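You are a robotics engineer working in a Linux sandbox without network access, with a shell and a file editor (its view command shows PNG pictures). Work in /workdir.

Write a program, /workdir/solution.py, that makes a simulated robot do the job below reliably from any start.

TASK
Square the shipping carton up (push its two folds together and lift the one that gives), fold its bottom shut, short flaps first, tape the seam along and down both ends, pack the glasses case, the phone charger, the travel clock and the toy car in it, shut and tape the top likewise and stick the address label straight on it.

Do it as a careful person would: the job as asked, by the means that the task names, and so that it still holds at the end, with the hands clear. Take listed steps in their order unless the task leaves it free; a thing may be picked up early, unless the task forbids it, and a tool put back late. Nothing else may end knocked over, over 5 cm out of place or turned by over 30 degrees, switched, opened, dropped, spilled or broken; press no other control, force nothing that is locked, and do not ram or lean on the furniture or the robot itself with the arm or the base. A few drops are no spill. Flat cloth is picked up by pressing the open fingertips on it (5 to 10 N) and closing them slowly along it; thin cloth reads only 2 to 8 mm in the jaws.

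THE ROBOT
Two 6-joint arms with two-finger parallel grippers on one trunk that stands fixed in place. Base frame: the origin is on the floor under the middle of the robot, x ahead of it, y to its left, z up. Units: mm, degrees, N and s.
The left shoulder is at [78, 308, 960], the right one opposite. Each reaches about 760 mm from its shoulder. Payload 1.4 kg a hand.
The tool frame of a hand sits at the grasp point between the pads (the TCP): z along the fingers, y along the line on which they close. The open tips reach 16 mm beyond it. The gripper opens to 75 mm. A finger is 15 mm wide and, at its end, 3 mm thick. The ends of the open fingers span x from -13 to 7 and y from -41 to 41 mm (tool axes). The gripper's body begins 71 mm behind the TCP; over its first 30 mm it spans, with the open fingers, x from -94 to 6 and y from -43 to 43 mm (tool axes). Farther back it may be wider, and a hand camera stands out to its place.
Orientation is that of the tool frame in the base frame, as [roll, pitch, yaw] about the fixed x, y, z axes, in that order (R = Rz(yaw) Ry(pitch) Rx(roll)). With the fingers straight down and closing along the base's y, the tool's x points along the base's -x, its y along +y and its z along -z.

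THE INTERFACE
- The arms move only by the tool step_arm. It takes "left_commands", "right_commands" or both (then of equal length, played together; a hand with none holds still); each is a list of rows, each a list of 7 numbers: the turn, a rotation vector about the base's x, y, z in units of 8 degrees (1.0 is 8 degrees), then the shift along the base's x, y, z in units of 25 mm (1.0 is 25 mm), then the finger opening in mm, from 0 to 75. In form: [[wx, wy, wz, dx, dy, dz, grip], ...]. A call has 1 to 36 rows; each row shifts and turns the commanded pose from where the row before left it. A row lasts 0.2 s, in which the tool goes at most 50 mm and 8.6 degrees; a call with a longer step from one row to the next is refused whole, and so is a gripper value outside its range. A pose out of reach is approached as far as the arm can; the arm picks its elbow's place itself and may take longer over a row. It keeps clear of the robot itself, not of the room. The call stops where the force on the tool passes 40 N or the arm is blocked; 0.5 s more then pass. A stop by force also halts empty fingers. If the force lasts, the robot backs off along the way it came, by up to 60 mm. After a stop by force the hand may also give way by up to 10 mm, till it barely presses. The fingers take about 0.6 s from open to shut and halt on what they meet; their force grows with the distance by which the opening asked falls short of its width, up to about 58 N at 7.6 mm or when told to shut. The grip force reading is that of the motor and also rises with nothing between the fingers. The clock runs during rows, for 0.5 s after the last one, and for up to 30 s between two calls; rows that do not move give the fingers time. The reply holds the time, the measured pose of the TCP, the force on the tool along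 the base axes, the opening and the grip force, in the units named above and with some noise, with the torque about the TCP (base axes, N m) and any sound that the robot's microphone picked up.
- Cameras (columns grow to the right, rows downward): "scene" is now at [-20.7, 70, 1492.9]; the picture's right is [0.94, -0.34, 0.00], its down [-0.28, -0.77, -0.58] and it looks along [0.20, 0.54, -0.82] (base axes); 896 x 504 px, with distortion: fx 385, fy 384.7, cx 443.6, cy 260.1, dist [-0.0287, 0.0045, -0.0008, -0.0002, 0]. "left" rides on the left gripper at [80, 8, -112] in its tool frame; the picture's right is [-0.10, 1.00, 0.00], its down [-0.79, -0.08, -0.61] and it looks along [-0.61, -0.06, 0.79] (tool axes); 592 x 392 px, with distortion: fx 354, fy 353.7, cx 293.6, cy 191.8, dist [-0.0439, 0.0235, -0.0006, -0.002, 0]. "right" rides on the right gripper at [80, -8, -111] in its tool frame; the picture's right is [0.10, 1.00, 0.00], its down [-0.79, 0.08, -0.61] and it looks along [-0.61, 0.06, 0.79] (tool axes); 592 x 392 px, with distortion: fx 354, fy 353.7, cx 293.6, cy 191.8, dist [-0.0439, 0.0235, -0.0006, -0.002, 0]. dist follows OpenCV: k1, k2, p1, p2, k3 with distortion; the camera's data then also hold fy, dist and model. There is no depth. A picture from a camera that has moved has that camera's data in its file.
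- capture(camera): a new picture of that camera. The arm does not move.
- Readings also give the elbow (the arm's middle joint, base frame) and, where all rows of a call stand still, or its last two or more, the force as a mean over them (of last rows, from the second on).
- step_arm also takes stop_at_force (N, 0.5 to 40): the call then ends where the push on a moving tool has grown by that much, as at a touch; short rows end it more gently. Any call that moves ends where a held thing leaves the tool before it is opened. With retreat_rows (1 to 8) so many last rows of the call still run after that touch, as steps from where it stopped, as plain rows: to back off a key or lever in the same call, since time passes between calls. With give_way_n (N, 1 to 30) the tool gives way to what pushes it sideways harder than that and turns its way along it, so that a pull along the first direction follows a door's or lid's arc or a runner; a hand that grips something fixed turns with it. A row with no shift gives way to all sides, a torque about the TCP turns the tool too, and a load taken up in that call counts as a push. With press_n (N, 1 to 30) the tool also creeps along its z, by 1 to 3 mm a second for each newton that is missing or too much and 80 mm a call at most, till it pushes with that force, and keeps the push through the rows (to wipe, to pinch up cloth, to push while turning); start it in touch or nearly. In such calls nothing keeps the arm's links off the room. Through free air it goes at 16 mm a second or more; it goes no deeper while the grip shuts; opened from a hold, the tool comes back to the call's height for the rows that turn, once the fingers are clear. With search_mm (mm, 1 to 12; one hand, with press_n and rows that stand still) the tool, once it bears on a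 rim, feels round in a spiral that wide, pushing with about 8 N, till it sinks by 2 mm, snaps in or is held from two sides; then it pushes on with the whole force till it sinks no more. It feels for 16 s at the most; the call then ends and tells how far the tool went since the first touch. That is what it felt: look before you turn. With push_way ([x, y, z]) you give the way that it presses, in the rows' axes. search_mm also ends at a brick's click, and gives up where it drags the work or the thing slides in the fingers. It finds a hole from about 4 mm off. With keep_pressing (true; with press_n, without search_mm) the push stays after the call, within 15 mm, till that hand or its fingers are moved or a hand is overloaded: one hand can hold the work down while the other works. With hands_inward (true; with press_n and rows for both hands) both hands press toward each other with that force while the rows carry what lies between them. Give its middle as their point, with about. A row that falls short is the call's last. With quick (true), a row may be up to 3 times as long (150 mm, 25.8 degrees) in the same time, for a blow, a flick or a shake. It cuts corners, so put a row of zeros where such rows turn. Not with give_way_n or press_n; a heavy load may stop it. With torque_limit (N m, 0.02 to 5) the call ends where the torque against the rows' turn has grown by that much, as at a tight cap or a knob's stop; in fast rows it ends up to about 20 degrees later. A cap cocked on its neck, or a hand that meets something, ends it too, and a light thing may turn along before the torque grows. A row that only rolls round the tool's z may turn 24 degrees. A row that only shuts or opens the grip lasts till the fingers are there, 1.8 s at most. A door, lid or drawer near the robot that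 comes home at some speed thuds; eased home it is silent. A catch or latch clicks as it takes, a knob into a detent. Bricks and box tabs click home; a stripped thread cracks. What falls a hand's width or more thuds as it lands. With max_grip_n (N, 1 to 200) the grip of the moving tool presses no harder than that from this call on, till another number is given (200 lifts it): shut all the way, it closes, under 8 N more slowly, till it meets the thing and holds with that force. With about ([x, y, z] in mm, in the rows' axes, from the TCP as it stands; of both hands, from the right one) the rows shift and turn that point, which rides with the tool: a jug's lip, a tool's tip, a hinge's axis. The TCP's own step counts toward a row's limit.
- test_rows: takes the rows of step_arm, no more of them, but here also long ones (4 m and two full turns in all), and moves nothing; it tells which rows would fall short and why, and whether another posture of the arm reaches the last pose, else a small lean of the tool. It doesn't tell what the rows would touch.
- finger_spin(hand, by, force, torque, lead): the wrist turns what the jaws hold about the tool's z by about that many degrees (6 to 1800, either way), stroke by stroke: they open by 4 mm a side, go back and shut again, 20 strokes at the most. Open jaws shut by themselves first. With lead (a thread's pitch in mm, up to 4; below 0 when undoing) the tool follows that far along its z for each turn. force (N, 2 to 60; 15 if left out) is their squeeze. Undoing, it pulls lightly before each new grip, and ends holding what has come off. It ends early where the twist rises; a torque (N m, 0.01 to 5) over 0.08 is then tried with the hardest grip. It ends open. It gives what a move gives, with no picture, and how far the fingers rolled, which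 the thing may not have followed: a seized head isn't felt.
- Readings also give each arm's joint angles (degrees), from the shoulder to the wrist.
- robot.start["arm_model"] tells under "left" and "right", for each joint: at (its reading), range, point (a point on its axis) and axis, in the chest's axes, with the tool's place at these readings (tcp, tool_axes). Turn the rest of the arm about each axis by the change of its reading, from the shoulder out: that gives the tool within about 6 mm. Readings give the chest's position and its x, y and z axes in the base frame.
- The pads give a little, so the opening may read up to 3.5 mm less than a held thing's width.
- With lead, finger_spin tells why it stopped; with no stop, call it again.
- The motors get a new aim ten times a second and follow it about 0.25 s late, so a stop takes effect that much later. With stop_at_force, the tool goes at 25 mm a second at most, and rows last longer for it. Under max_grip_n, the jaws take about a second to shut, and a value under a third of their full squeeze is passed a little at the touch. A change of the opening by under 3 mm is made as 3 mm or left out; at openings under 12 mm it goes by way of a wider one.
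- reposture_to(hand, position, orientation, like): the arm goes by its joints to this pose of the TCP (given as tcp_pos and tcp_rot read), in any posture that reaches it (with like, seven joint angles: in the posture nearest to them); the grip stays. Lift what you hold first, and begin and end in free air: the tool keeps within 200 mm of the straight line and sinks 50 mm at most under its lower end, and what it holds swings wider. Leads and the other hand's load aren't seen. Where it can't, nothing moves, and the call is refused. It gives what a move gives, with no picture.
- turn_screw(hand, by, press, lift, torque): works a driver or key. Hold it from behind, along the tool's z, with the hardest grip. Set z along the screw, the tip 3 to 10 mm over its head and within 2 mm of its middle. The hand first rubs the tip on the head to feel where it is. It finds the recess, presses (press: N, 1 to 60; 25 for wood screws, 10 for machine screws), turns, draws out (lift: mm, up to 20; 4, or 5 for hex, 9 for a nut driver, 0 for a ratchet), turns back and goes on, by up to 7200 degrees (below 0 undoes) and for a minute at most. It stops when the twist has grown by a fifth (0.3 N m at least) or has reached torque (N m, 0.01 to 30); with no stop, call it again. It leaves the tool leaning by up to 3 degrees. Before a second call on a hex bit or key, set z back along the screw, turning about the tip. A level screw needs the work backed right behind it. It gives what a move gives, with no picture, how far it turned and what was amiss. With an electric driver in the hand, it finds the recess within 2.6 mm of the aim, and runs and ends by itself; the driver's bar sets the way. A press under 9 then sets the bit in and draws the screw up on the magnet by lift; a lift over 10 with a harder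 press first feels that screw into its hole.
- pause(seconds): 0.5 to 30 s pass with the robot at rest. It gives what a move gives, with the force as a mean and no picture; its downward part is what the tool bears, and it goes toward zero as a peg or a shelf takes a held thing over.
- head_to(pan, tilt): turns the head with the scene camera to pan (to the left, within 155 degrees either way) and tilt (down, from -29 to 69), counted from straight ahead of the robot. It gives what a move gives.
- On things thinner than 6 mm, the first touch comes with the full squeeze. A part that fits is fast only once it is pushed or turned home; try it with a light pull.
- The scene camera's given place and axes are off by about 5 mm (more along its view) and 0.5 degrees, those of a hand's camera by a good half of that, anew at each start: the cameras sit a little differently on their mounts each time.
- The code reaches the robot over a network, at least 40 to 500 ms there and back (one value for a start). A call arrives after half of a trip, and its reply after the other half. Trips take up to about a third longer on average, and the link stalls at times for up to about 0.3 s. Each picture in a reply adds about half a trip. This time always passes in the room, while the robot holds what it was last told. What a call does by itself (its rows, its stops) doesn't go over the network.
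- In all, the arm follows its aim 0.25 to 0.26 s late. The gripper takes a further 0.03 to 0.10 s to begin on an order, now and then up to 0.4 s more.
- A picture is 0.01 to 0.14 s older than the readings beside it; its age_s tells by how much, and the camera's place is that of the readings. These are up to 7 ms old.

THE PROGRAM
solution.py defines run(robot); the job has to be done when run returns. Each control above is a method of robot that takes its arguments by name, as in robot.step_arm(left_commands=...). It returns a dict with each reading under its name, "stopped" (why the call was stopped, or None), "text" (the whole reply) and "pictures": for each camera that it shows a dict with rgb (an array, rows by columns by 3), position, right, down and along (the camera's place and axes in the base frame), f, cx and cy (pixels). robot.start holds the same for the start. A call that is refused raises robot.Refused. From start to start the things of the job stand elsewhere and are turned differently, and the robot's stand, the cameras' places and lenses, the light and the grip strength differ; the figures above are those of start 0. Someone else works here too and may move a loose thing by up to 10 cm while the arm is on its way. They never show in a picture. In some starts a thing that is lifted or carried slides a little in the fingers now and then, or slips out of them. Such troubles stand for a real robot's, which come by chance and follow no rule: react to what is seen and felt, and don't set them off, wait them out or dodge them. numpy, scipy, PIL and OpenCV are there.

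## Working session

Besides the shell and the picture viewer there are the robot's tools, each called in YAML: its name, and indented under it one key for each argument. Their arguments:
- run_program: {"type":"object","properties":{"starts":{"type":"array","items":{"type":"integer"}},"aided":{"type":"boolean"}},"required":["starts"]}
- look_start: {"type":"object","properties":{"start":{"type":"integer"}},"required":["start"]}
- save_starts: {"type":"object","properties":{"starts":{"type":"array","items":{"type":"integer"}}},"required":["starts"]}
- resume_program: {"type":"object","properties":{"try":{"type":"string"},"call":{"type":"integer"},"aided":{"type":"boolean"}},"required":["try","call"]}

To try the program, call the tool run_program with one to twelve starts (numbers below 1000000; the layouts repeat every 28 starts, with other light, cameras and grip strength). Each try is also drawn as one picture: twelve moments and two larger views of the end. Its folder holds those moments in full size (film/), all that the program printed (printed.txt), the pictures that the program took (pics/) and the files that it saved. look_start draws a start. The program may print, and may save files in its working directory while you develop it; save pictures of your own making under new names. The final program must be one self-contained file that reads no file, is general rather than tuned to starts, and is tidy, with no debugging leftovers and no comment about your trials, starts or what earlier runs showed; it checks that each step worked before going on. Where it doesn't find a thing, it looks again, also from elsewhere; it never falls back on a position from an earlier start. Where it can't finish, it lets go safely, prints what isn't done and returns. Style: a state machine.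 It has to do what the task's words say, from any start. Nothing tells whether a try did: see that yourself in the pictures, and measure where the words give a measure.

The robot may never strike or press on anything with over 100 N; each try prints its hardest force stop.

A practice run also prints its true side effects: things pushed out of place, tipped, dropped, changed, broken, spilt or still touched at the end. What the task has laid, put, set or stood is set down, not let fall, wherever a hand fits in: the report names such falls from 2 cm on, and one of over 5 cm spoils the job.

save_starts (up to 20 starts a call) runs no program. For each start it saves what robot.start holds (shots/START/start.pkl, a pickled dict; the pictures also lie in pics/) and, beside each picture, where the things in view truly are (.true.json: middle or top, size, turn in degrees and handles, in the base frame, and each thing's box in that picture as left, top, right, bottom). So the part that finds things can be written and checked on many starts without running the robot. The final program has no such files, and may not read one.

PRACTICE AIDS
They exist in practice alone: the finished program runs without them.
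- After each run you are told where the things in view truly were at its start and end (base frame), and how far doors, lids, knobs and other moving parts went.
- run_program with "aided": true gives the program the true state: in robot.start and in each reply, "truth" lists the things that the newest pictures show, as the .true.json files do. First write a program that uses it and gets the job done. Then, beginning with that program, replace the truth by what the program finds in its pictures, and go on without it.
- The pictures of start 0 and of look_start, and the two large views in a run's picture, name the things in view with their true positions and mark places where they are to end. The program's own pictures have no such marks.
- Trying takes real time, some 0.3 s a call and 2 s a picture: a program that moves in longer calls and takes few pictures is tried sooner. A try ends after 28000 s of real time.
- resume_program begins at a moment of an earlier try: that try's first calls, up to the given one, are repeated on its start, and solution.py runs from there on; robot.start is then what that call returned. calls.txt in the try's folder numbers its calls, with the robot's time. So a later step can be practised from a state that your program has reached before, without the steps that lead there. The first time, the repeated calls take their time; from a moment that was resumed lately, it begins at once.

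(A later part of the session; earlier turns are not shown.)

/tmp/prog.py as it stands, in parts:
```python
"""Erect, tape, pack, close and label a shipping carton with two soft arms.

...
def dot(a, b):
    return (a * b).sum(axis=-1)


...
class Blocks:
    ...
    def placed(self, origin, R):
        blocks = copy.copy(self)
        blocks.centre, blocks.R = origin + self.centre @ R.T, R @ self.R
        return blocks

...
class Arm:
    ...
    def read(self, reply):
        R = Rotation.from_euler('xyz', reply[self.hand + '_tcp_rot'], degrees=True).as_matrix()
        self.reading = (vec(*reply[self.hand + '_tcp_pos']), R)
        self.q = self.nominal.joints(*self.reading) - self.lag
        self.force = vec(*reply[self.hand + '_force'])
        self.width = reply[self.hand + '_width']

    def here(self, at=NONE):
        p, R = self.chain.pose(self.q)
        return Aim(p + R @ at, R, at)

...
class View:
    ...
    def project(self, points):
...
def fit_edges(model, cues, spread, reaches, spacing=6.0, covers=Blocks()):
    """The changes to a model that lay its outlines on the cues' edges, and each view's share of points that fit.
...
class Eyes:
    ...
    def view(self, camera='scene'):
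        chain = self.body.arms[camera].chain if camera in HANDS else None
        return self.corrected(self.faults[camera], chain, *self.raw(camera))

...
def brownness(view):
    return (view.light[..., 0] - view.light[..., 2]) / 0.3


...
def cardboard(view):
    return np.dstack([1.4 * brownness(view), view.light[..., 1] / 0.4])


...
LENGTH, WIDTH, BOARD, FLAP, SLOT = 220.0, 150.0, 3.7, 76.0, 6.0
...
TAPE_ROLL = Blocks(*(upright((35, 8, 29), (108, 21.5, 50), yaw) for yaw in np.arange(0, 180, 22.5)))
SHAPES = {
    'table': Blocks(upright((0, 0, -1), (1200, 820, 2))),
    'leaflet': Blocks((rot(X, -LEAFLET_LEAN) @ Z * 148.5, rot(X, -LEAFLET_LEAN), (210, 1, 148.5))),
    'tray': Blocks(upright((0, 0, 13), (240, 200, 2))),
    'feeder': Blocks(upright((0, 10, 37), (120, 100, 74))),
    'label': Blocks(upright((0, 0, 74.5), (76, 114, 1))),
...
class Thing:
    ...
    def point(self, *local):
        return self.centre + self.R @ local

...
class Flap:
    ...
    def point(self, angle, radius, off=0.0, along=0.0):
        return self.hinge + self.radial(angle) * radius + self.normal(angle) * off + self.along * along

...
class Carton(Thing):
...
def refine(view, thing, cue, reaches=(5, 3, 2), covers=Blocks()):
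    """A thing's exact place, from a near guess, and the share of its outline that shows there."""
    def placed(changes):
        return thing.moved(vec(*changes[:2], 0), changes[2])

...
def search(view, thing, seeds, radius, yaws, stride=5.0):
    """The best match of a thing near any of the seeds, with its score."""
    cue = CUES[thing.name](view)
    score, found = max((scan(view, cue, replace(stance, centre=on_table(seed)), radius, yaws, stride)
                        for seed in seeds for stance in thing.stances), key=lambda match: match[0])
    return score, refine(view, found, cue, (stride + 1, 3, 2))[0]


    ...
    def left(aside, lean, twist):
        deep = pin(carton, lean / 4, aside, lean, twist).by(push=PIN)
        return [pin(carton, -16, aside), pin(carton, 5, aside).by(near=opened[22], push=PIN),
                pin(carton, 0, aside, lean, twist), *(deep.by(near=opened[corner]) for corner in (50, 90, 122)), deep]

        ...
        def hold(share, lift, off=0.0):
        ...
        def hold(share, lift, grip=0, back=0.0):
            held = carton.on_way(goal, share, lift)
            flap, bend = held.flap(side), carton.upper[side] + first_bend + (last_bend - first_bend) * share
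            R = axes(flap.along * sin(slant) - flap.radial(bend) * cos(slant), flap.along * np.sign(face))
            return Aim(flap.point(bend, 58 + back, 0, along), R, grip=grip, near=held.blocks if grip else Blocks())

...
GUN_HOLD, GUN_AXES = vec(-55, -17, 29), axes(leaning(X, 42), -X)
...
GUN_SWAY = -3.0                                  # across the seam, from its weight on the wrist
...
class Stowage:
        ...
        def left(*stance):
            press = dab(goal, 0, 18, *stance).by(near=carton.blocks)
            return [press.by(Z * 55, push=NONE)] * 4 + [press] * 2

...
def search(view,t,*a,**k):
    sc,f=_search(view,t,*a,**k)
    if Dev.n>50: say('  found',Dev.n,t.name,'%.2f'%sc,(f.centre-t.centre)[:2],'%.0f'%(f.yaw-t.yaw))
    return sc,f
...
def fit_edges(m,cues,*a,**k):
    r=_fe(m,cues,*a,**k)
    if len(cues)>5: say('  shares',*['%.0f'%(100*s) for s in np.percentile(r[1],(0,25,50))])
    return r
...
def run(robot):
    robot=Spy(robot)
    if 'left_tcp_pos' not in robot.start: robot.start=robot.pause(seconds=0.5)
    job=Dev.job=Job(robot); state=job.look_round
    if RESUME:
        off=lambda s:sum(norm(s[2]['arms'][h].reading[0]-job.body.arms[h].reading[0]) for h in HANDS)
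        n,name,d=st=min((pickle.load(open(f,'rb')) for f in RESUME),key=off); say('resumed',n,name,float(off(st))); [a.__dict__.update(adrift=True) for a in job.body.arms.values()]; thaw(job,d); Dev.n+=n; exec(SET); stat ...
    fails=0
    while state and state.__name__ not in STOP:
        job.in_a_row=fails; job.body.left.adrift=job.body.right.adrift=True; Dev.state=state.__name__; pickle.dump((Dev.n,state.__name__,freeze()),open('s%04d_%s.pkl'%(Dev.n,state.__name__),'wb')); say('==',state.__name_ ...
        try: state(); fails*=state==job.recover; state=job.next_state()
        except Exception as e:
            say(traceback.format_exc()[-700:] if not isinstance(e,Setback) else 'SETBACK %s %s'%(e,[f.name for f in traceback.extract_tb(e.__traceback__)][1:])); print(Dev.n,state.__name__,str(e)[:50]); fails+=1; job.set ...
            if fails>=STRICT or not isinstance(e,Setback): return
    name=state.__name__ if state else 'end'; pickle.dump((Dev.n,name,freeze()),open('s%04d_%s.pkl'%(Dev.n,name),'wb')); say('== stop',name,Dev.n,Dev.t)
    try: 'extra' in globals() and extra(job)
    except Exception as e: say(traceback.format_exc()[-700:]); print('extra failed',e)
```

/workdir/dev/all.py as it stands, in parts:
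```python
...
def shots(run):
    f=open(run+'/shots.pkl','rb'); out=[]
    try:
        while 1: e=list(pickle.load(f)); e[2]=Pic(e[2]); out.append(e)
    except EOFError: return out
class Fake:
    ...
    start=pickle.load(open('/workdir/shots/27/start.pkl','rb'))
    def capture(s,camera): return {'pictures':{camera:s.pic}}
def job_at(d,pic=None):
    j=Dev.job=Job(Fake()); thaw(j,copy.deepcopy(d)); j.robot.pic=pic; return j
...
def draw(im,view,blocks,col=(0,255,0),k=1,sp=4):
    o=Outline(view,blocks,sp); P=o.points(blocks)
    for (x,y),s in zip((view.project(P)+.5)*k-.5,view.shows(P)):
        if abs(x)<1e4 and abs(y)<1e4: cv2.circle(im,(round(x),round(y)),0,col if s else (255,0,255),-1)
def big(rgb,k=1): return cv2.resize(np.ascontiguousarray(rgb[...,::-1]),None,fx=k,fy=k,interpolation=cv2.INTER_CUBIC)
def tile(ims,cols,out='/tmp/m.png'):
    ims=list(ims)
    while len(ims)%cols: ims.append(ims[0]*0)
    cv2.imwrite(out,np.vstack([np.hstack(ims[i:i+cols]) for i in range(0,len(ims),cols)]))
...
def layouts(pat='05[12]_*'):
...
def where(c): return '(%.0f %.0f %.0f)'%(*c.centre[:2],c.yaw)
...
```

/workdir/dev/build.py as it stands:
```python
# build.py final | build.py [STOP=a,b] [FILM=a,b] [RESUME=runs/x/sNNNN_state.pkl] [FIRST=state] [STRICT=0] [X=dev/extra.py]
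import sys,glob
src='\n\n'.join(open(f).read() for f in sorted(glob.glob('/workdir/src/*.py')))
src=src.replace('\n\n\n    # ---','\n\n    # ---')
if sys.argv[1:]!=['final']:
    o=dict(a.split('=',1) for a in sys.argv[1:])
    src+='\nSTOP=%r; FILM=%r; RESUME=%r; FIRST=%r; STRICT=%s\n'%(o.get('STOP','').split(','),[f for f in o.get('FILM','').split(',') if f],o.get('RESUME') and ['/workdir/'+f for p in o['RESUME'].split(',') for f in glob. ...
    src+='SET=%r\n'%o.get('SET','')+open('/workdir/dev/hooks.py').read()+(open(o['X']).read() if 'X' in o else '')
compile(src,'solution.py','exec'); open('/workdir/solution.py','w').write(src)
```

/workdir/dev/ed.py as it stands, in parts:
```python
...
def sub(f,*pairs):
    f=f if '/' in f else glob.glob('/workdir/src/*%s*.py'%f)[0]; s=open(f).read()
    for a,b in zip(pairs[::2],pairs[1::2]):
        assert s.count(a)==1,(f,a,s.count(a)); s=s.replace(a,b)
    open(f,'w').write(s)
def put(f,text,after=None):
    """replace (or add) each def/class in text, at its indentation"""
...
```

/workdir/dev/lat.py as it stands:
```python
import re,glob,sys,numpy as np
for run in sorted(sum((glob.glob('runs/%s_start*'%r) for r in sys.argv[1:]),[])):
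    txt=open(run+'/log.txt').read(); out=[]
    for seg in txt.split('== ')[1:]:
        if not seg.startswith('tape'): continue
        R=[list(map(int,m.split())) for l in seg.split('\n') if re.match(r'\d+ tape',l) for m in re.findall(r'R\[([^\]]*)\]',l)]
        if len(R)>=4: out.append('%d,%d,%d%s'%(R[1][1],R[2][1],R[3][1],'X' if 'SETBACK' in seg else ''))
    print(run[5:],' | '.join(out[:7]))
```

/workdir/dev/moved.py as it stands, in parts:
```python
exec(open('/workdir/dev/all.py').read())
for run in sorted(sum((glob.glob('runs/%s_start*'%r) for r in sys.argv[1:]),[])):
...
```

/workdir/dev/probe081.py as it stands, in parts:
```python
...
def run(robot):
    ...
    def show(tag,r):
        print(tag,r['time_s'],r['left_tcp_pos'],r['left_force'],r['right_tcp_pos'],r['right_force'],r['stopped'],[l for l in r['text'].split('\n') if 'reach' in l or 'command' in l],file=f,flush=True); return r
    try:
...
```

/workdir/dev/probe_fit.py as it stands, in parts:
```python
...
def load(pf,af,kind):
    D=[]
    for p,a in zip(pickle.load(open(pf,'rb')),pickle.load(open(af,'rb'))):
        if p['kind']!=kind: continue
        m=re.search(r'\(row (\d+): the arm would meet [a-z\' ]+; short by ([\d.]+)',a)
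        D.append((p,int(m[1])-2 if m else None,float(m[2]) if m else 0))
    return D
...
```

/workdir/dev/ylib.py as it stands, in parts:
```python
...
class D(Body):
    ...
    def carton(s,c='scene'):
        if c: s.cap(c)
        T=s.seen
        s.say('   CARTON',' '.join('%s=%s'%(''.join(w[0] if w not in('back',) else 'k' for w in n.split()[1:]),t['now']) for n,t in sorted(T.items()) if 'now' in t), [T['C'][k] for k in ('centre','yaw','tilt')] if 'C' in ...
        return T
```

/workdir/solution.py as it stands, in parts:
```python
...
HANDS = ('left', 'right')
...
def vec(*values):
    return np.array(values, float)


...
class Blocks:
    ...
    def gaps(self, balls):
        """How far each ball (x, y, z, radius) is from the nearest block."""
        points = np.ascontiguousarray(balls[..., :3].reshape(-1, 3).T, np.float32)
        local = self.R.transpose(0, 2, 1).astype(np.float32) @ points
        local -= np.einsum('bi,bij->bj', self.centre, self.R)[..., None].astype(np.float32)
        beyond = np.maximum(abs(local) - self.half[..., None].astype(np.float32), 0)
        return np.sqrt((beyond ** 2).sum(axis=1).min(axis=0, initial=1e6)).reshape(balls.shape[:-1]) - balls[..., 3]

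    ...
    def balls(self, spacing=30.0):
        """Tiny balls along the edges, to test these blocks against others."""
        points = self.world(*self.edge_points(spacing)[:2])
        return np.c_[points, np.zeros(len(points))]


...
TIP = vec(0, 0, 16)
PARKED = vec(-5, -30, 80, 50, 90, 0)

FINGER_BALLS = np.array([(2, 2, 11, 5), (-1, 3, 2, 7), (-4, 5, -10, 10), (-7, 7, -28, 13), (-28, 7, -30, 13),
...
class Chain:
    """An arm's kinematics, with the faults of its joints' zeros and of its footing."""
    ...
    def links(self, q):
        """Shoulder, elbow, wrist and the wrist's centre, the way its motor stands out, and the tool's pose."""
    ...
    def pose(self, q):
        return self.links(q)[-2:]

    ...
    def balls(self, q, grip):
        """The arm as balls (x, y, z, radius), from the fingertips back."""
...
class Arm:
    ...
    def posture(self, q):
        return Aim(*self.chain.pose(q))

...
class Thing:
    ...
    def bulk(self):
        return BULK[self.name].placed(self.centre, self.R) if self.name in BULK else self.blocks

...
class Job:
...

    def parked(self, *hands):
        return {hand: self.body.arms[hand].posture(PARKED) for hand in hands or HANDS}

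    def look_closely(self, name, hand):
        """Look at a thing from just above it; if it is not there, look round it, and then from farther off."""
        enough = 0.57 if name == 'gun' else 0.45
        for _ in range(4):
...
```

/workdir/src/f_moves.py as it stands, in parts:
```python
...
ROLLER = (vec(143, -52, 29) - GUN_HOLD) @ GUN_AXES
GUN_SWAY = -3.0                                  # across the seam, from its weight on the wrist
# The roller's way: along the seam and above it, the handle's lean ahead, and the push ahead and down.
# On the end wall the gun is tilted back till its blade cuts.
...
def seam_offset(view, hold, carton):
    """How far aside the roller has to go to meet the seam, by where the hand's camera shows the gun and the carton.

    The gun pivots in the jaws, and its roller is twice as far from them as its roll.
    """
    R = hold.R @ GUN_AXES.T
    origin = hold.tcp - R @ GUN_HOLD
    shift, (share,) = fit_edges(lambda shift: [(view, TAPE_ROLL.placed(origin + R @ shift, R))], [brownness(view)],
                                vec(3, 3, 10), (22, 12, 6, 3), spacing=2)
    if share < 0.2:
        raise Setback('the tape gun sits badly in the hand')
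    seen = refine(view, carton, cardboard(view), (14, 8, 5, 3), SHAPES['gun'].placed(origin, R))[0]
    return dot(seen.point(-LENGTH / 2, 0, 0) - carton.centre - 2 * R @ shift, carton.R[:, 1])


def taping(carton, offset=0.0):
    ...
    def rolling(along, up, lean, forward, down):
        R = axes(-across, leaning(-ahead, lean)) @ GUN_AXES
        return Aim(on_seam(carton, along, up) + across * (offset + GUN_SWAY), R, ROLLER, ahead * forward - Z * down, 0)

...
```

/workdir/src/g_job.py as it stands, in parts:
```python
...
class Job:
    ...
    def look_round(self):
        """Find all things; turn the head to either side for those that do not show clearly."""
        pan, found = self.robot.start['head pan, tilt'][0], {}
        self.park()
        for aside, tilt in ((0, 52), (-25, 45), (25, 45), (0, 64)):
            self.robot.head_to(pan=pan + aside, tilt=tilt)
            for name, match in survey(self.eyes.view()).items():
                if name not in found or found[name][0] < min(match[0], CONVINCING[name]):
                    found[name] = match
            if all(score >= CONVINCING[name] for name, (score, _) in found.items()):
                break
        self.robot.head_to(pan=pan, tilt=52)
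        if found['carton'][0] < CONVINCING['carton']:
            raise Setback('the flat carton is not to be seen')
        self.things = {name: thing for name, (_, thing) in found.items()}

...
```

```bash
cd /workdir && cat > /tmp/t1.py <<'E'
exec(open('/workdir/dev/all.py').read())
ims=[]
for s in (0,28,56,84):
    st=pickle.load(open('shots/%d/start.pkl'%s,'rb')); ims.append(big(st['pictures']['scene']['rgb']))
    T=json.load(open('shots/%d/pics/000_scene.true.json'%s)); T=T if isinstance(T,list) else T.get('things',T)
    print(s,st['head pan, tilt'],st['left_tcp_pos'],st['right_tcp_pos'],[(t['name'].replace('shipping carton','C'),t.get('centre'),t.get('yaw')) for t in T if any(k in t['name'] for k in ('wall','gun','leaf','tray','feeder'))])
tile(ims,2)
E
python3 /tmp/t1.py; ls runs | grep -E "start(0|28|56|84)$"; cat runs/094_start56/log.txt | cut -c1-250 | head -20
```

```text
0 [70.2, 54.8] [312.1, 430.0, 981.1] [271.4, 24.5, 961.7] [('C right wall', [228.0, 392.0, 744.0], None), ('C back wall', [199.0, 413.0, 751.0], None), ('label feeder', [514.0, 416.0, 777.0], -35.0), ('lost property tray', [404.0, 218.0, 747.0], -35.0), ('carton leaflet', [341.0, 723.0, 873.0], -35.0), ('C left wall', [49.0, 520.0, 748.0], None)]
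28 [36.0, 51.2] [158.7, 536.9, 1020.4] [267.0, 48.7, 962.5] [('C left wall', [49.0, 520.0, 748.0], None), ('C back wall', [199.0, 413.0, 751.0], None), ('lost property tray', [404.0, 218.0, 747.0], -35.0), ('C right wall', [228.0, 392.0, 744.0], None), ('carton leaflet', [341.0, 723.0, 873.0], -35.0)]
56 [64.8, 55.7] [312.2, 413.4, 960.2] [271.2, 1.2, 961.8] [('C back wall', [199.0, 413.0, 751.0], None), ('label feeder', [514.0, 416.0, 777.0], -35.0), ('lost property tray', [404.0, 218.0, 747.0], -35.0), ('carton leaflet', [341.0, 723.0, 873.0], -35.0), ('C left wall', [49.0, 520.0, 748.0], None)]
84 [37.0, 50.5] [186.8, 625.2, 961.6] [271.1, 1.1, 961.9] [('carton leaflet', [341.0, 723.0, 873.0], -35.0), ('C left wall', [49.0, 520.0, 748.0], None), ('C back wall', [199.0, 413.0, 751.0], None), ('lost property tray', [404.0, 218.0, 747.0], -35.0), ('red tape gun', [-100.0, 656.0, 769.0], 55.0)]
006_start0
094_start56
== look_round 0 t 0 cpu 0.4
  >> 3 the right forearm leant on something, up to 15 N stopped in row 11 (right hand): the force on the tool passed its limit at 49 N (the readings are from after the stop); the commanded pose is now the measured one
SETBACK the arm was stopped (stopped in row 11 (right hand): the force on the tool passed its limit at 49 N (the readings are from after the stop); the commanded pose is now the measured one) ['look_round', 'park', 'travel', 'follow', 'go']
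== recover 3 t 4.8 cpu 0.4
5 back l -1,0,-2 p0 w75 
7 back r 0,1,0 p0 w75 
== look_round 7 t 9.0 cpu 0.5
  >> 8 stopped in row 7 (right hand): the force on the tool passed its limit at 40 N (the readings are from after the stop); the commanded pose is now the measured one
SETBACK the arm was stopped (stopped in row 7 (right hand): the force on the tool passed its limit at 40 N (the readings are from after the stop); the commanded pose is now the measured one) ['look_round', 'park', 'travel', 'follow', 'go']
== recover 8 t 11.0 cpu 0.5
10 back l 1,0,0 p0 w75 
12 back r -1,1,1 p0 w75 
== look_round 12 t 15.1 cpu 0.6
  survey carton 0.32 gun 0.41 leaflet 0.42
  survey carton 0.31 gun 0.37 leaflet 0.52 table 0.57
  survey carton 0.31 gun 0.38 clock 0.14 case 0.34 car 0.06 charger 0.58 leaflet 0.34
  survey carton 0.34 gun 0.36 leaflet 0.49
SETBACK the flat carton is not to be seen ['look_round']
== recover 22 t 49.1 cpu 23.2
23 back l -1,-2,1 p0 w75 
```

View /tmp/m.png

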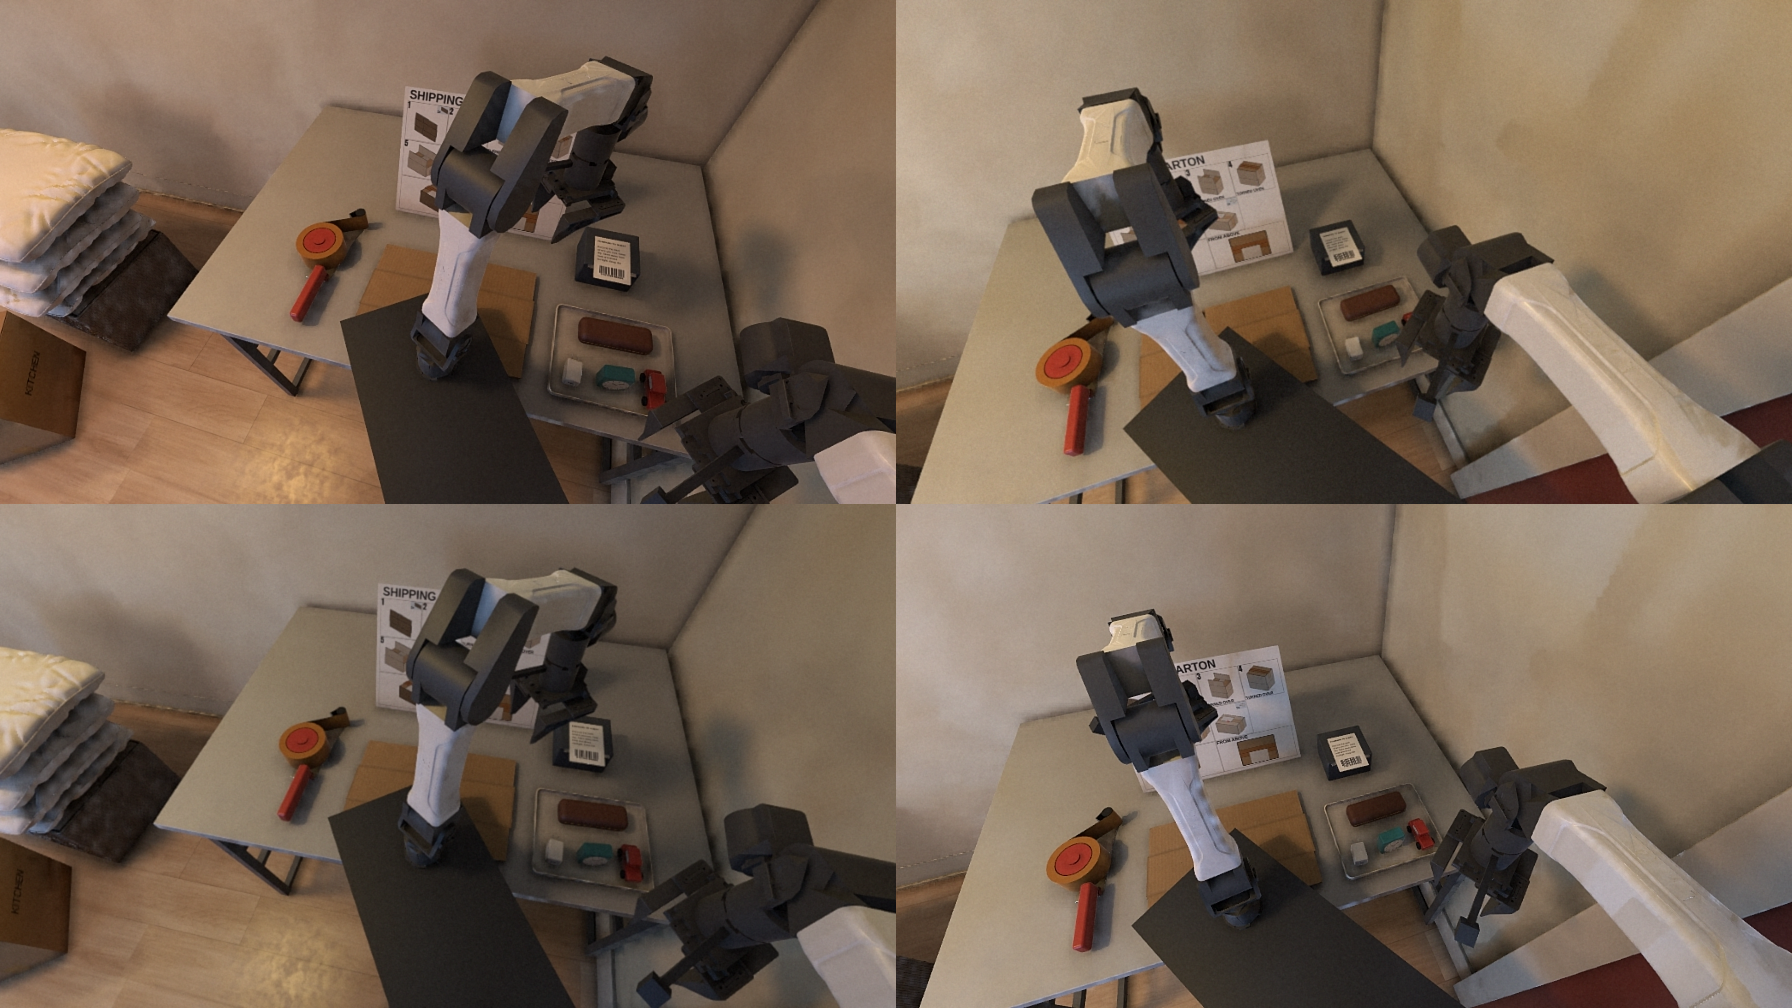

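```bash
cd /workdir && cat > /tmp/e.py <<'E'
exec(open('/workdir/dev/ed.py').read())
sub('b_arms','PARKED = vec(-5, -30, 80, 50, 90, 0)\n','PARKED, RAISED = vec(-5, -30, 80, 50, 90, 0), vec(0, -25, 80, -15, 90, 0)\n')
put('g_job','''
    def parked(self, *hands):
        """Out of the scene camera's way; till the room is known, each arm only rises where it stands."""
        return {hand: arm.posture(PARKED if self.things else vec(arm.q[0], *RAISED[1:]))
                for hand, arm in self.body.arms.items() if hand in (hands or HANDS)}
''')
E
python3 /tmp/e.py; cat > /tmp/t2.py <<'E'
exec(open('/workdir/dev/all.py').read())
print([(n,[round(j.things['table'].bulk.gaps(a.balls(PARKED)).min()) for a in j.body.arms.values()]) for n,j in layouts('xxx')])
print(Chain('left').links(RAISED)[:4],Chain('left').pose(RAISED)[0])
E
python3 /tmp/t2.py; python3 dev/build.py STOP=square_up STRICT=6 && python3 -c "import ast;ast.parse(open('solution.py').read())"; sed -n '/^def run/,$p' dev/hooks.py
```

```text
[(1, [256, 101]), (2, [292, 126]), (3, [262, 170]), (4, [207, 151]), (5, [280, 107]), (6, [233, 197]), (7, [318, 104]), (8, [281, 112]), (9, [337, 96]), (10, [234, 199]), (11, [292, 134]), (12, [228, 164]), (13, [237, 151]), (14, [299, 109]), (15, [335, 63]), (16, [315, 77]), (17, [172, 240]), (18, [225, 186]), (19, [328, 104]), (20, [280, 127]), (21, [280, 115]), (22, [140, 248]), (23, [230, 128]), (24, [306, 87]), (25, [206, 202]), (27, [202, 186])]
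(array([ 80., 300., 960.]), array([ -31.6,  300. , 1199.3]), array([ 134.7,  300. , 1388.9]), array([ 182.2,  300. , 1445.5])) [ 322.9  300.  1544.8]
def run(robot):
    robot=Spy(robot)
    if 'left_tcp_pos' not in robot.start: robot.start=robot.pause(seconds=0.5)
    job=Dev.job=Job(robot); state=job.look_round
    if RESUME:
        off=lambda s:sum(norm(s[2]['arms'][h].reading[0]-job.body.arms[h].reading[0]) for h in HANDS)
        n,name,d=st=min((pickle.load(open(f,'rb')) for f in RESUME),key=off); say('resumed',n,name,float(off(st))); [a.__dict__.update(adrift=True) for a in job.body.arms.values()]; thaw(job,d); Dev.n+=n; exec(SET); state=getattr(job,FIRST or name,None) or job.next_state()
    fails=0
    while state and state.__name__ not in STOP:
        job.in_a_row=fails; job.body.left.adrift=job.body.right.adrift=True; Dev.state=state.__name__; pickle.dump((Dev.n,state.__name__,freeze()),open('s%04d_%s.pkl'%(Dev.n,state.__name__),'wb')); say('==',state.__name__,Dev.n,'t',Dev.t,'cpu',time.process_time())
        try: state(); fails*=state==job.recover; state=job.next_state()
        except Exception as e:
            say(traceback.format_exc()[-700:] if not isinstance(e,Setback) else 'SETBACK %s %s'%(e,[f.name for f in traceback.extract_tb(e.__traceback__)][1:])); print(Dev.n,state.__name__,str(e)[:50]); fails+=1; job.setbacks+=1; state=job.recover
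            if fails>=STRICT or not isinstance(e,Setback): return
    name=state.__name__ if state else 'end'; pickle.dump((Dev.n,name,freeze()),open('s%04d_%s.pkl'%(Dev.n,name),'wb')); say('== stop',name,Dev.n,Dev.t)
    try: 'extra' in globals() and extra(job)
    except Exception as e: say(traceback.format_exc()[-700:]); print('extra failed',e)
```

```bash
cd /workdir && python3 dev/lat.py 105 | cut -c1-200; grep -n -B22 "SETBACK" runs/105_start90/log.txt | cut -c1-170 | sed -n 24,75p
```

```text
105_start100 13,-5,-3 | -4,0,4 | 16,-3,-10 | 3,-8,-5
105_start101 14,-3,3 | 0,1,1 | 11,-4,-7 | 4,0,0
105_start90 9,-2,-2 | -17,-18,-16X | -14,-15,-13X | -9,-7,-5 | 9,-9,-7 | -8,-9,-9
105_start91 
105_start92 16,0,2 | 0,3,2 | 10,-7,-5 | 3,2,-2
105_start93 8,-1,2 | -2,0,3 | 16,2,0 | 2,0,5
105_start94 19,-3,-6X | 0,-3,-4 | -2,-9,-5 | 12,-10,-5 | -1,-8,-5
105_start95 16,-2,5 | 2,4,1 | 21,-2,3 | 0,-1,3
105_start96 17,-6,-1 | 0,1,-1 | 13,-14,-13 | -5,-12,-17
105_start97 20,-1,5 | 0,1,4
105_start98 19,0,2 | -5,-3,-3 | 14,-7,-9 | -4,-2,-4
105_start99 3,-5,-2 | -11,-5,-1 | 14,-8,-8 | 0,-8,-8
--
154-  plan l 25/25 [  3   1 -83 274]
155-  found 256 gun 0.81 [ 0.5 -2.9] -0
156-  plan l 25/25 [ 0 60]
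157-  plan l 25/25 [ 0 60]
158-261 take l 0,1,0 p0 w60  C=591,-3,866/122/90
159-263 set_ l 0,0,0 p0 w22  C=591,-3,866/122/90
160-  handle 5.1
161-265 take l 1,0,-2 p0 w22  C=591,-3,866/122/90
162-  plan l 25/25 [48] r 25/23 [ 76  21 111 144]
163-  handle 5.0
164-  plan l 25/25 [48] r 25/23 [ 78  24 112 155]
165-271 tape r -5,1,-4 p14 w0  C=591,-3,866/122/90 R[13 -7 33] b46 y0
166-272 tape l 0,1,0 p0 w22  C=591,-3,866/122/90 R[ 14 -17  15] b46 y0
167-274 tape l 0,1,-2 p0 w22  C=591,-4,866/122/90 R[-142  -18  -25] b55 y0
168-275 feel l 1,-1,-1 p4 w22  C=591,-4,866/122/90 R[-125  -20  -27] b55 y0
169-  feel [ 1.2 -1.9  0. ]
170-277 tape l 0,1,1 p0 w22 r -3,0,-5 p0 w0  C=589,-6,866/122/90 R[-153  -16   19] b40 y0
171-280 put_ l 2,0,2 p0 w22  C=589,-6,866/122/90
172-281 put_ l 0,-1,-1 p0 w60  C=589,-6,866/122/90
173-  seen 283 (516 -46 -57.4) S c90 [90 90 90 90] -> (514 -49 -57.5) S c90 [90 90 90 90] 0.92 err [-140.  -84.    1.] -179.5 
174-  seen 283 (516 -46 -57.4) S c90 [90 90 90 90] -> (514 -49 -57.5) S c90 [90 90 90 90] 0.92 err [-140.  -84.    1.] -179.5 
175-  tape ........#############
176:SETBACK the tape has not stuck all the way ['tape', 'check_tape']
--
185-  found 297 gun 0.78 [ 0.2 -1.7] -0
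186-  plan l 25/25 [ 0 60]
187-  plan l 25/25 [ 0 60]
188-303 take l 3,0,3 p0 w60  C=589,-6,866/122/90
189-308 set_ l 2,0,1 p0 w22  C=589,-6,866/122/90
190-  handle 4.0
191-310 take l 2,-1,0 p0 w22  C=589,-6,866/122/90
192-  plan l 25/25 [48] r 25/23 [ 76  21 111 144]
193-  handle 4.0
194-  plan l 25/25 [48] r 25/23 [ 75  24 116 158]
195-318 tape r -2,2,-5 p14 w0  C=590,-5,866/122/90 R[12 -7 35] b47 y0
196-319 tape l -4,3,-4 p0 w22  C=590,-5,866/122/90 R[  7 -14  12] b46 y0
197-325 tape l 0,-2,1 p0 w22  C=590,-5,866/122/90 R[-139  -15  -19] b56 y0
198-326 feel l 1,-3,1 p4 w22  C=590,-5,866/122/90 R[-124  -13  -22] b55 y1
199-  feel [ 2.  -3.2  0. ]
200-  >> 327 heard: rip, snap
201-328 tape l 1,-3,2 p0 w22 r -1,0,-5 p0 w0  C=588,-10,866/121/90 R[-150  -13   23] b40 y1
202-332 put_ l 4,-1,4 p0 w22  C=588,-10,866/121/90
203-333 put_ l 2,-1,1 p0 w60  C=588,-10,866/121/90
204-  seen 335 (514 -49 -57.4) S c90 [90 90 90 90] -> (512 -52 -58.5) S c90 [90 90 90 90] 0.95 err [-141.  -82.    1.] -179.5 
205-  seen 335 (514 -49 -57.4) S c90 [90 90 90 90] -> (512 -52 -58.5) S c90 [90 90 90 90] 0.95 err [-141.  -82.    1.] -179.5 
206-  tape ........#############
207:SETBACK the tape has not stuck all the way ['tape', 'check_tape']
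```

```bash
cd /workdir && cat > /tmp/t1.py <<'E'
exec(open('/workdir/dev/all.py').read())
ims=[]
for run,ks in (('105_start90',(0,1,3)),('105_start96',(1,2,3))):
    S=[e for e in shots('runs/'+run) if e[1]=='left' and e[5][-2:]==['tape','view']]
    for k in ks:
        e=S[k]; j=job_at(e[3],e[2]); view=j.eyes.view('left'); hold=j.body.left.here(); carton=j.things['carton']
        R = hold.R @ GUN_AXES.T
        origin = hold.tcp - R @ GUN_HOLD
        shift, (share,) = fit_edges(lambda shift: [(view, TAPE_ROLL.placed(origin + R @ shift, R))], [brownness(view)], vec(3, 3, 10), (22, 12, 6, 3), spacing=2)
        seen,sh = refine(view, carton, cardboard(view), (14, 8, 5, 3), SHAPES['gun'].placed(origin, R))
        print(run,e[0],where(carton),'roll',shift,round(share,2),'lat',round(dot(R@shift,carton.R[:,1]),1),'carton',(seen.point(-110,0,0)-carton.point(-110,0,0))@carton.R,round(seen.yaw-carton.yaw,1),round(sh,2),j.body.left.q)
        im=big(e[2]['rgb']); draw(im,view,seen.blocks); draw(im,view,TAPE_ROLL.placed(origin + R @ shift, R),(255,255,0)); 
        cv2.circle(im,tuple(view.project((origin+R@(vec(143,-52,29)+2*shift))[None])[0].astype(int).tolist()),3,(0,255,255),-1)
        ims.append(im)
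tile(ims,3)
E
python3 /tmp/t1.py
```

```text
105_start90 210 (464 -64 -46) roll [6.9 1.4 2.1] 0.72 lat -2.1 carton [6.3 2.2 0. ] 0.5 0.67 [ 60.4  18.1  70.9  53.9 147.9 -71. ]
105_start90 270 (516 -46 -57) roll [2.2 1.  1.4] 0.71 lat -1.4 carton [ -0.5 -13.3   0. ] 4.8 0.4 [ 50.6  10.5  94.5  21.2 133.4 -95. ]
105_start90 377 (572 -73 -46) roll [4.2 1.8 1.7] 0.73 lat -1.7 carton [6.6 1.3 0. ] 1.4 0.78 [ 51.3  33.7  59.9  42.  142.5 -82.1]
105_start96 271 (521 -67 -59) roll [1.7 5.4 1.7] 0.75 lat -1.7 carton [7.8 2.6 0. ] -1.4 0.89 [ 52.3  12.8  90.8  20.  132.7 -94.5]
105_start96 561 (442 -107 -50) roll [1.4 3.1 1.7] 0.77 lat -1.7 carton [2.8 0.7 0. ] 4.0 0.68 [ 66.1  21.8  80.1  42.4 148.3 -67.2]
105_start96 623 (500 38 -35) roll [1.4 3.9 0.6] 0.76 lat -0.6 carton [3.  1.2 0. ] 3.2 0.85 [ 54.6  14.8 100.4  33.8 150.1 -61.8]
```

View /tmp/m.png

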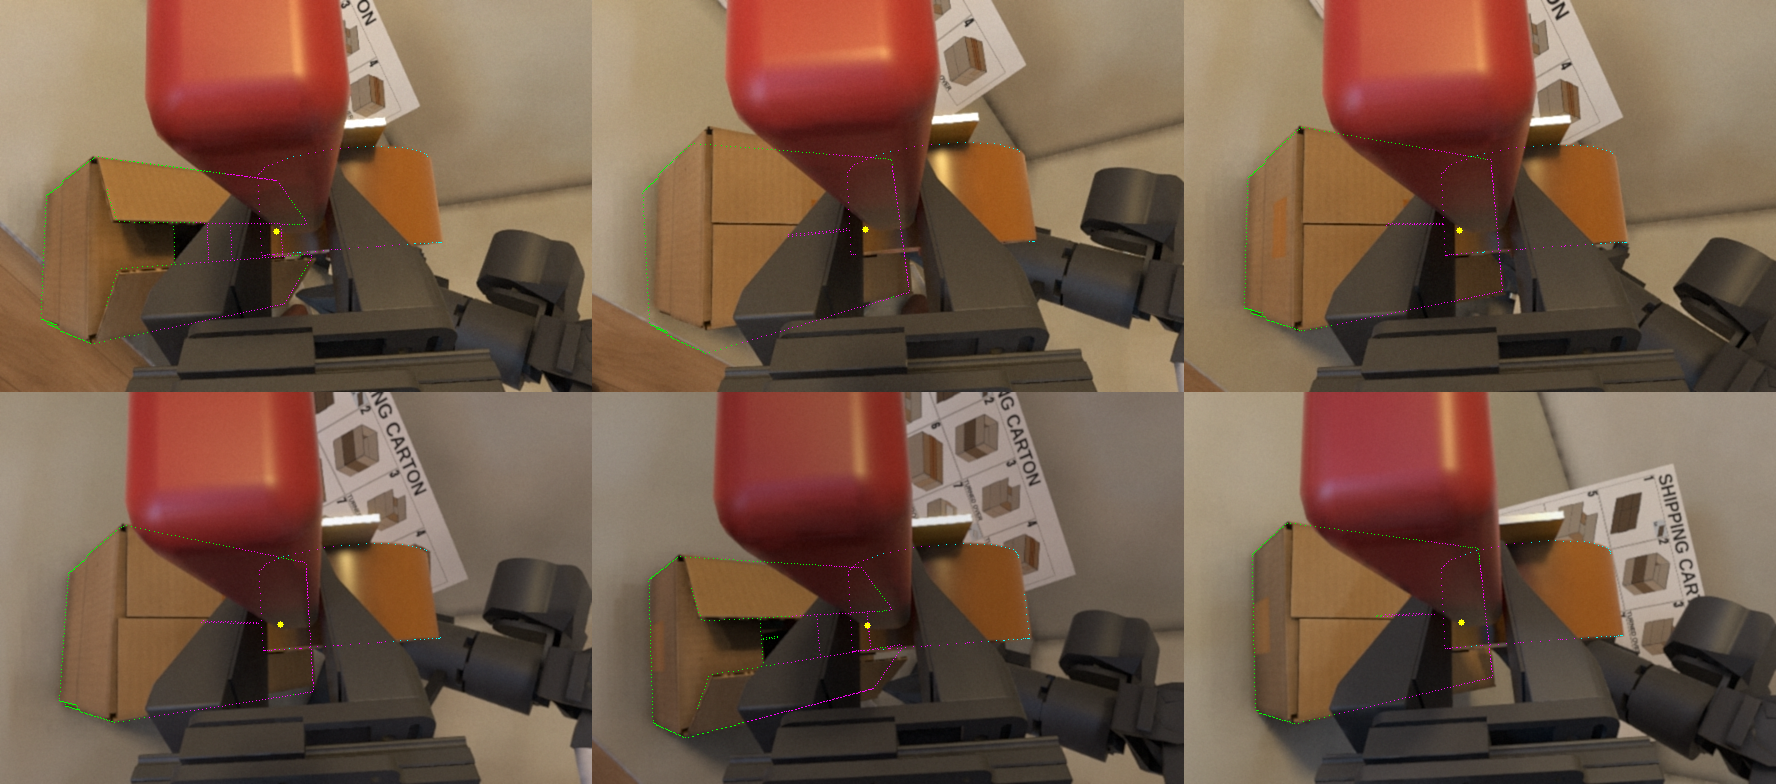

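```bash
cd /workdir && cat dev/lat.py; grep -n "GUN_SWAY\|across \*" src_100/f_moves.py | head -5; cat > /tmp/t1.py <<'E'
exec(open('/workdir/dev/all.py').read())
import re
D=[]
for run in sorted(glob.glob('runs/100_*')+glob.glob('runs/105_*')):
    L=open(run+'/log.txt').read().split('\n')
    for e in [e for e in shots(run) if e[1]=='left' and e[5][-2:]==['tape','view']]:
        R_=[(int(l.split()[0]),[int(x) for x in re.search(r' R\[(.*?)\]',l)[1].split()]) for l in L if ' R[' in l and l.split()[0].isdigit() and e[0]<int(l.split()[0])<e[0]+18 and l.split()[1] in('tape','feel')]
        if len(R_)<4: continue
        j=job_at(e[3],e[2]); view=j.eyes.view('left'); hold=j.body.left.here(); carton=j.things['carton']
        R = hold.R @ GUN_AXES.T
        origin = hold.tcp - R @ GUN_HOLD
        shift, (share,) = fit_edges(lambda shift: [(view, TAPE_ROLL.placed(origin + R @ shift, R))], [brownness(view)], vec(3, 3, 10), (22, 12, 6, 3), spacing=2)
        fits=[refine(view, carton, cardboard(view), r, SHAPES['gun'].placed(origin, R)) for r in ((14, 8, 5, 3),(8,8,5,3),(22,14,8,5,3))]
        F=[(((s.point(-110,0,0)-carton.centre)@carton.R)[1],s.yaw-carton.yaw,sh) for s,sh in fits]
        lat=dot(R@shift,carton.R[:,1])
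        D.append(dict(run=run[5:],n=e[0],true=[r[1][1] for r in R_[1:4]],lat=lat,F=F,applied=(F[0][0]-2*lat-3) if '105' in run else None,q=j.body.left.q,strips=j.strips))
pickle.dump(D,open('/tmp/D.pkl','wb')); print(len(D))
E
python3 /tmp/t1.py
```

```text
import re,glob,sys,numpy as np
for run in sorted(sum((glob.glob('runs/%s_start*'%r) for r in sys.argv[1:]),[])):
    txt=open(run+'/log.txt').read(); out=[]
    for seg in txt.split('== ')[1:]:
        if not seg.startswith('tape'): continue
        R=[list(map(int,m.split())) for l in seg.split('\n') if re.match(r'\d+ tape',l) for m in re.findall(r'R\[([^\]]*)\]',l)]
        if len(R)>=4: out.append('%d,%d,%d%s'%(R[1][1],R[2][1],R[3][1],'X' if 'SETBACK' in seg else ''))
    print(run[5:],' | '.join(out[:7]))
26:        spot = Z * 11 + (X * across * 3.5 + Y * side * apart * 0.7 if crosswise else Y * across - X * side * apart)
226:GUN_SWAY = 5.0
258:def taping(carton, droop=0.0, sway=GUN_SWAY):
269:        return Aim(on_seam(carton, along, up) + across * (aside + sway), R, rot(Y, droop) @ ROLLER,
104
```

```bash
cd /workdir && cat > /tmp/t2.py <<'E'
import pickle,numpy as np
np.set_printoptions(precision=2,suppress=True,linewidth=200)
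D=pickle.load(open('/tmp/D.pkl','rb'))
for d in D:
    F=np.array(d['F'])
    if np.ptp(F[:,0])>3 or F[0,2]<.6: print(d['run'],d['n'],F.round(2).tolist())
E=[d for d in D if d['applied'] is not None]
best=lambda d:max(d['F'],key=lambda f:f[2])
for k in (1,2):
  y=np.array([d['applied']-d['true'][k] for d in E])
  for name,f in (('end,lat',lambda d:[1,best(d)[0],d['lat']]),('+yaw',lambda d:[1,best(d)[0],d['lat'],best(d)[1]]),('+q',lambda d:[1,best(d)[0],d['lat'],best(d)[1],d['strips']>1,d['strips']%2])):
    A=np.array([f(d) for d in E],float); c=np.linalg.lstsq(A,y,rcond=None)[0]; r=A@c-y; print(k,name,c,r.std().round(2),r.min().round(),r.max().round())
  for x in (0,1,1.5,2):
    r=np.array([best(d)[0]-2*d['lat']+x*best(d)[1] for d in E])-y; print(k,'fixed',x,r.mean().round(1),r.std().round(2),r.min().round(),r.max().round())
E
python3 /tmp/t2.py
```

```text
100_start80 229 [[5.1, -1.65, 0.6], [5.23, -1.87, 0.62], [5.18, -1.8, 0.6]]
100_start81 999 [[-0.3, 3.1, 0.56], [-0.16, 2.96, 0.58], [-0.66, 3.4, 0.56]]
100_start85 241 [[3.36, -1.88, 0.38], [3.36, -1.85, 0.38], [3.38, -1.91, 0.39]]
100_start85 605 [[1.81, 2.44, 0.42], [2.92, 0.73, 0.44], [1.74, 2.75, 0.48]]
100_start86 213 [[4.71, -4.55, 0.46], [4.7, -4.54, 0.46], [4.71, -4.55, 0.46]]
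105_start90 270 [[-13.3, 4.77, 0.4], [6.25, -11.06, 0.51], [-15.02, 5.4, 0.48]]
105_start90 317 [[-10.59, 3.7, 0.47], [-10.55, 3.68, 0.46], [-10.54, 3.67, 0.46]]
105_start94 257 [[2.33, 3.43, 0.59], [2.36, 3.61, 0.58], [2.1, 3.68, 0.62]]
105_start94 302 [[1.76, 3.91, 0.56], [1.79, 3.92, 0.56], [1.82, 3.84, 0.58]]
1 end,lat [ 4.68  0.64 -0.59] 4.01 -9.0 7.0
1 +yaw [ 4.04  0.83 -0.72  0.72] 3.62 -8.0 6.0
1 +q [ 3.78  0.66 -0.66  0.45  2.57 -0.96] 3.42 -7.0 8.0
1 fixed 0 -0.7 4.54 -12.0 7.0
1 fixed 1 -0.6 4.03 -9.0 7.0
1 fixed 1.5 -0.6 4.33 -12.0 8.0
1 fixed 2 -0.5 4.96 -18.0 9.0
2 end,lat [ 2.1   0.54 -0.33] 4.19 -8.0 9.0
2 +yaw [ 1.76  0.64 -0.4   0.38] 4.09 -8.0 9.0
2 +q [ 1.32  0.74 -0.38  0.49 -0.76  1.35] 4.03 -8.0 9.0
2 fixed 0 2.6 4.91 -10.0 12.0
2 fixed 1 2.7 4.8 -9.0 13.0
2 fixed 1.5 2.8 5.22 -14.0 13.0
2 fixed 2 2.8 5.89 -20.0 14.0
```

```bash
cd /workdir && cat > /tmp/e.py <<'E'
exec(open('/workdir/dev/ed.py').read())
sub('f_moves','''    seen = refine(view, carton, cardboard(view), (14, 8, 5, 3), SHAPES['gun'].placed(origin, R))[0]
    return dot(seen.point(-LENGTH / 2, 0, 0) - carton.centre - 2 * R @ shift, carton.R[:, 1])
''','''    seen, share = refine(view, carton, cardboard(view), (14, 8, 5, 3), SHAPES['gun'].placed(origin, R))
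    seam = seen.point(-LENGTH / 3, 0, 0) if share > 0.55 else carton.centre
    return dot(seam - carton.centre - 2 * R @ shift, carton.R[:, 1])
''','GUN_SWAY = -3.0                                  # across the seam, from its weight on the wrist\n','','across * (offset + GUN_SWAY)','across * offset')
E
python3 /tmp/e.py; grep -B7 "SETBACK" runs/105_start94/log.txt | cut -c1-220; grep -B9 "SETBACK the finger" runs/105_start95/log.txt | cut -c1-170;  grep -B8 "SETBACK the carton is out" runs/105_start90/log.txt | cut -c1-170
```

```text
75 perf l 2,3,-4 p0 w0 r -4,4,-4 p0 w0  C=416,80,742/-56/0
  seen 77 (470 7 -37.3) L c2 [0 0 0 0] -> (453 14 -55.9) L c2 [0 0 0 0] 1.00 err [-5. -4. -0.] 0.1 
  seen 77 (451 15 -57.2) L c2 [0 0 0 0] -> (453 14 -55.9) L c2 [0 0 0 0] 1.00 err [-5. -4. -0.] 0.1 
  plan l 25/24 [119 -14   2   3 190] r 25/25 [121   3   1   0 179]
81 perf l -2,2,-7 p0 w0 r -3,3,-3 p0 w0  C=415,77,742/-53/0
  seen 83 (470 7 -37.3) L c2 [0 0 0 0] -> (455 13 -53.5) L c2 [0 0 0 0] 0.98 err [-4. -4. -0.] -0.5 
  seen 83 (453 14 -55.9) L c2 [0 0 0 0] -> (455 13 -53.5) L c2 [0 0 0 0] 0.98 err [-4. -4. -0.] -0.5 
SETBACK the hands have no room ['square_up', 'g', 'plan']
--
265 tape l -1,0,-2 p0 w22  C=459,-57,866/-48/90 R[-142   -3  -23] b55 y-1
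  >> 266 heard: rip
266 feel l -1,0,-4 p4 w22  C=459,-57,866/-48/90 R[-128   -3  -30] b54 y-1
  feel [ 0.2 -0.2  0. ]
  >> 267 heard: rip, snap
268 tape l 0,-2,-1 p0 w22 r 2,0,1 p0 w0  C=456,-57,866/-50/90 R[-154   -6   19] b40 y0
  >> 270 stopped in row 19 (left hand): the held thing left the tool; the commanded pose is now the measured one
SETBACK the arm was stopped (stopped in row 19 (left hand): the held thing left the tool; the commanded pose is now the measured one) ['tape', 'put_back', 'approach', 'travel', 'follow', 'go']
73 hold l 4,0,3 p0 w0  C=588,150,742/-121/0
78 hold l -2,1,-3 p13 w0  C=593,146,742/-122/0
79 swin r 3,-3,-3 p4 w75  C=595,148,742/-122/0
80 swin r 4,0,2 p1 w75  C=595,148,742/-122/0
81 squa r 2,2,0 p0 w75  C=595,148,742/-122/0
82 squa l 1,0,2 p0 w0  C=595,148,742/-122/0
83 hold l 2,-2,2 p0 w0  C=595,148,742/-122/0
87 hold l 0,6,2 p13 w0  C=600,147,742/-123/0
88 swin r 21,22,16 p4 w75  C=601,148,742/-123/0
SETBACK the finger has slipped off the fold ['square_up', 'swing']
--
105 hold l 3,-4,2 p0 w0  C=602,147,742/-123/0
108 hold l -4,5,-2 p13 w0  C=602,147,742/-123/0
109 swin r 1,-4,-4 p4 w75  C=605,149,742/-122/0
110 swin r 7,4,11 p1 w75 ktf=-3 C=605,149,742/-122/0
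111 squa r 13,12,11 p0 w75 ktf=-3 C=605,149,742/-122/0
112 squa l -2,2,-1 p0 w0 ktf=-3 C=604,149,742/-122/0
113 hold l -2,1,-4 p0 w0 ktf=-3 C=604,149,742/-122/0
115 hold l -5,8,-4 p13 w0 ktf=-3 C=608,145,742/-123/1
116 swin r 21,22,18 p4 w75  C=608,145,742/-123/1
SETBACK the finger has slipped off the fold ['square_up', 'swing']
89 perf r 1,-1,1 p0 w40 rw=87 C=511,68,866/-118/90
  seen 92 (580 21 -115.9) S c90 [0 0 0 0] -> (566 29 -118.2) S c89 [0 0 0 0] 0.80 err [-12.  -1.   1.] -0.2 
  seen 92 (580 21 -115.9) L c85 [0 0 0 0] -> (616 7 -117.6) L c93 [0 0 0 0] 0.47 err [ 104.  -64. -124.] 0.4 
== fold_short_flaps 92 t 204.6 cpu 40.3
  plan l 25/22 [  3 -46   0   0   0] r 25/22 [-1 45  0  0  0]
102 perf l 0,2,5 p0 w40 r 0,0,-2 p0 w40 rw=88 C=456,-96,866/-67/90
  seen 104 (518 -76 -67.2) S c89 [0 0 0 0] -> (517 -69 -66.2) S c86 [0 0 0 0] 0.91 err [-11.   0.   1.] 0.8 
  seen 104 (566 29 -118.2) S c89 [0 0 0 0] -> (585 45 -131.3) S c88 [0 0 0 0] 0.26 err [ 74. 194.   1.] -64.3 
SETBACK the carton is out of square ['fold_short_flaps']
```

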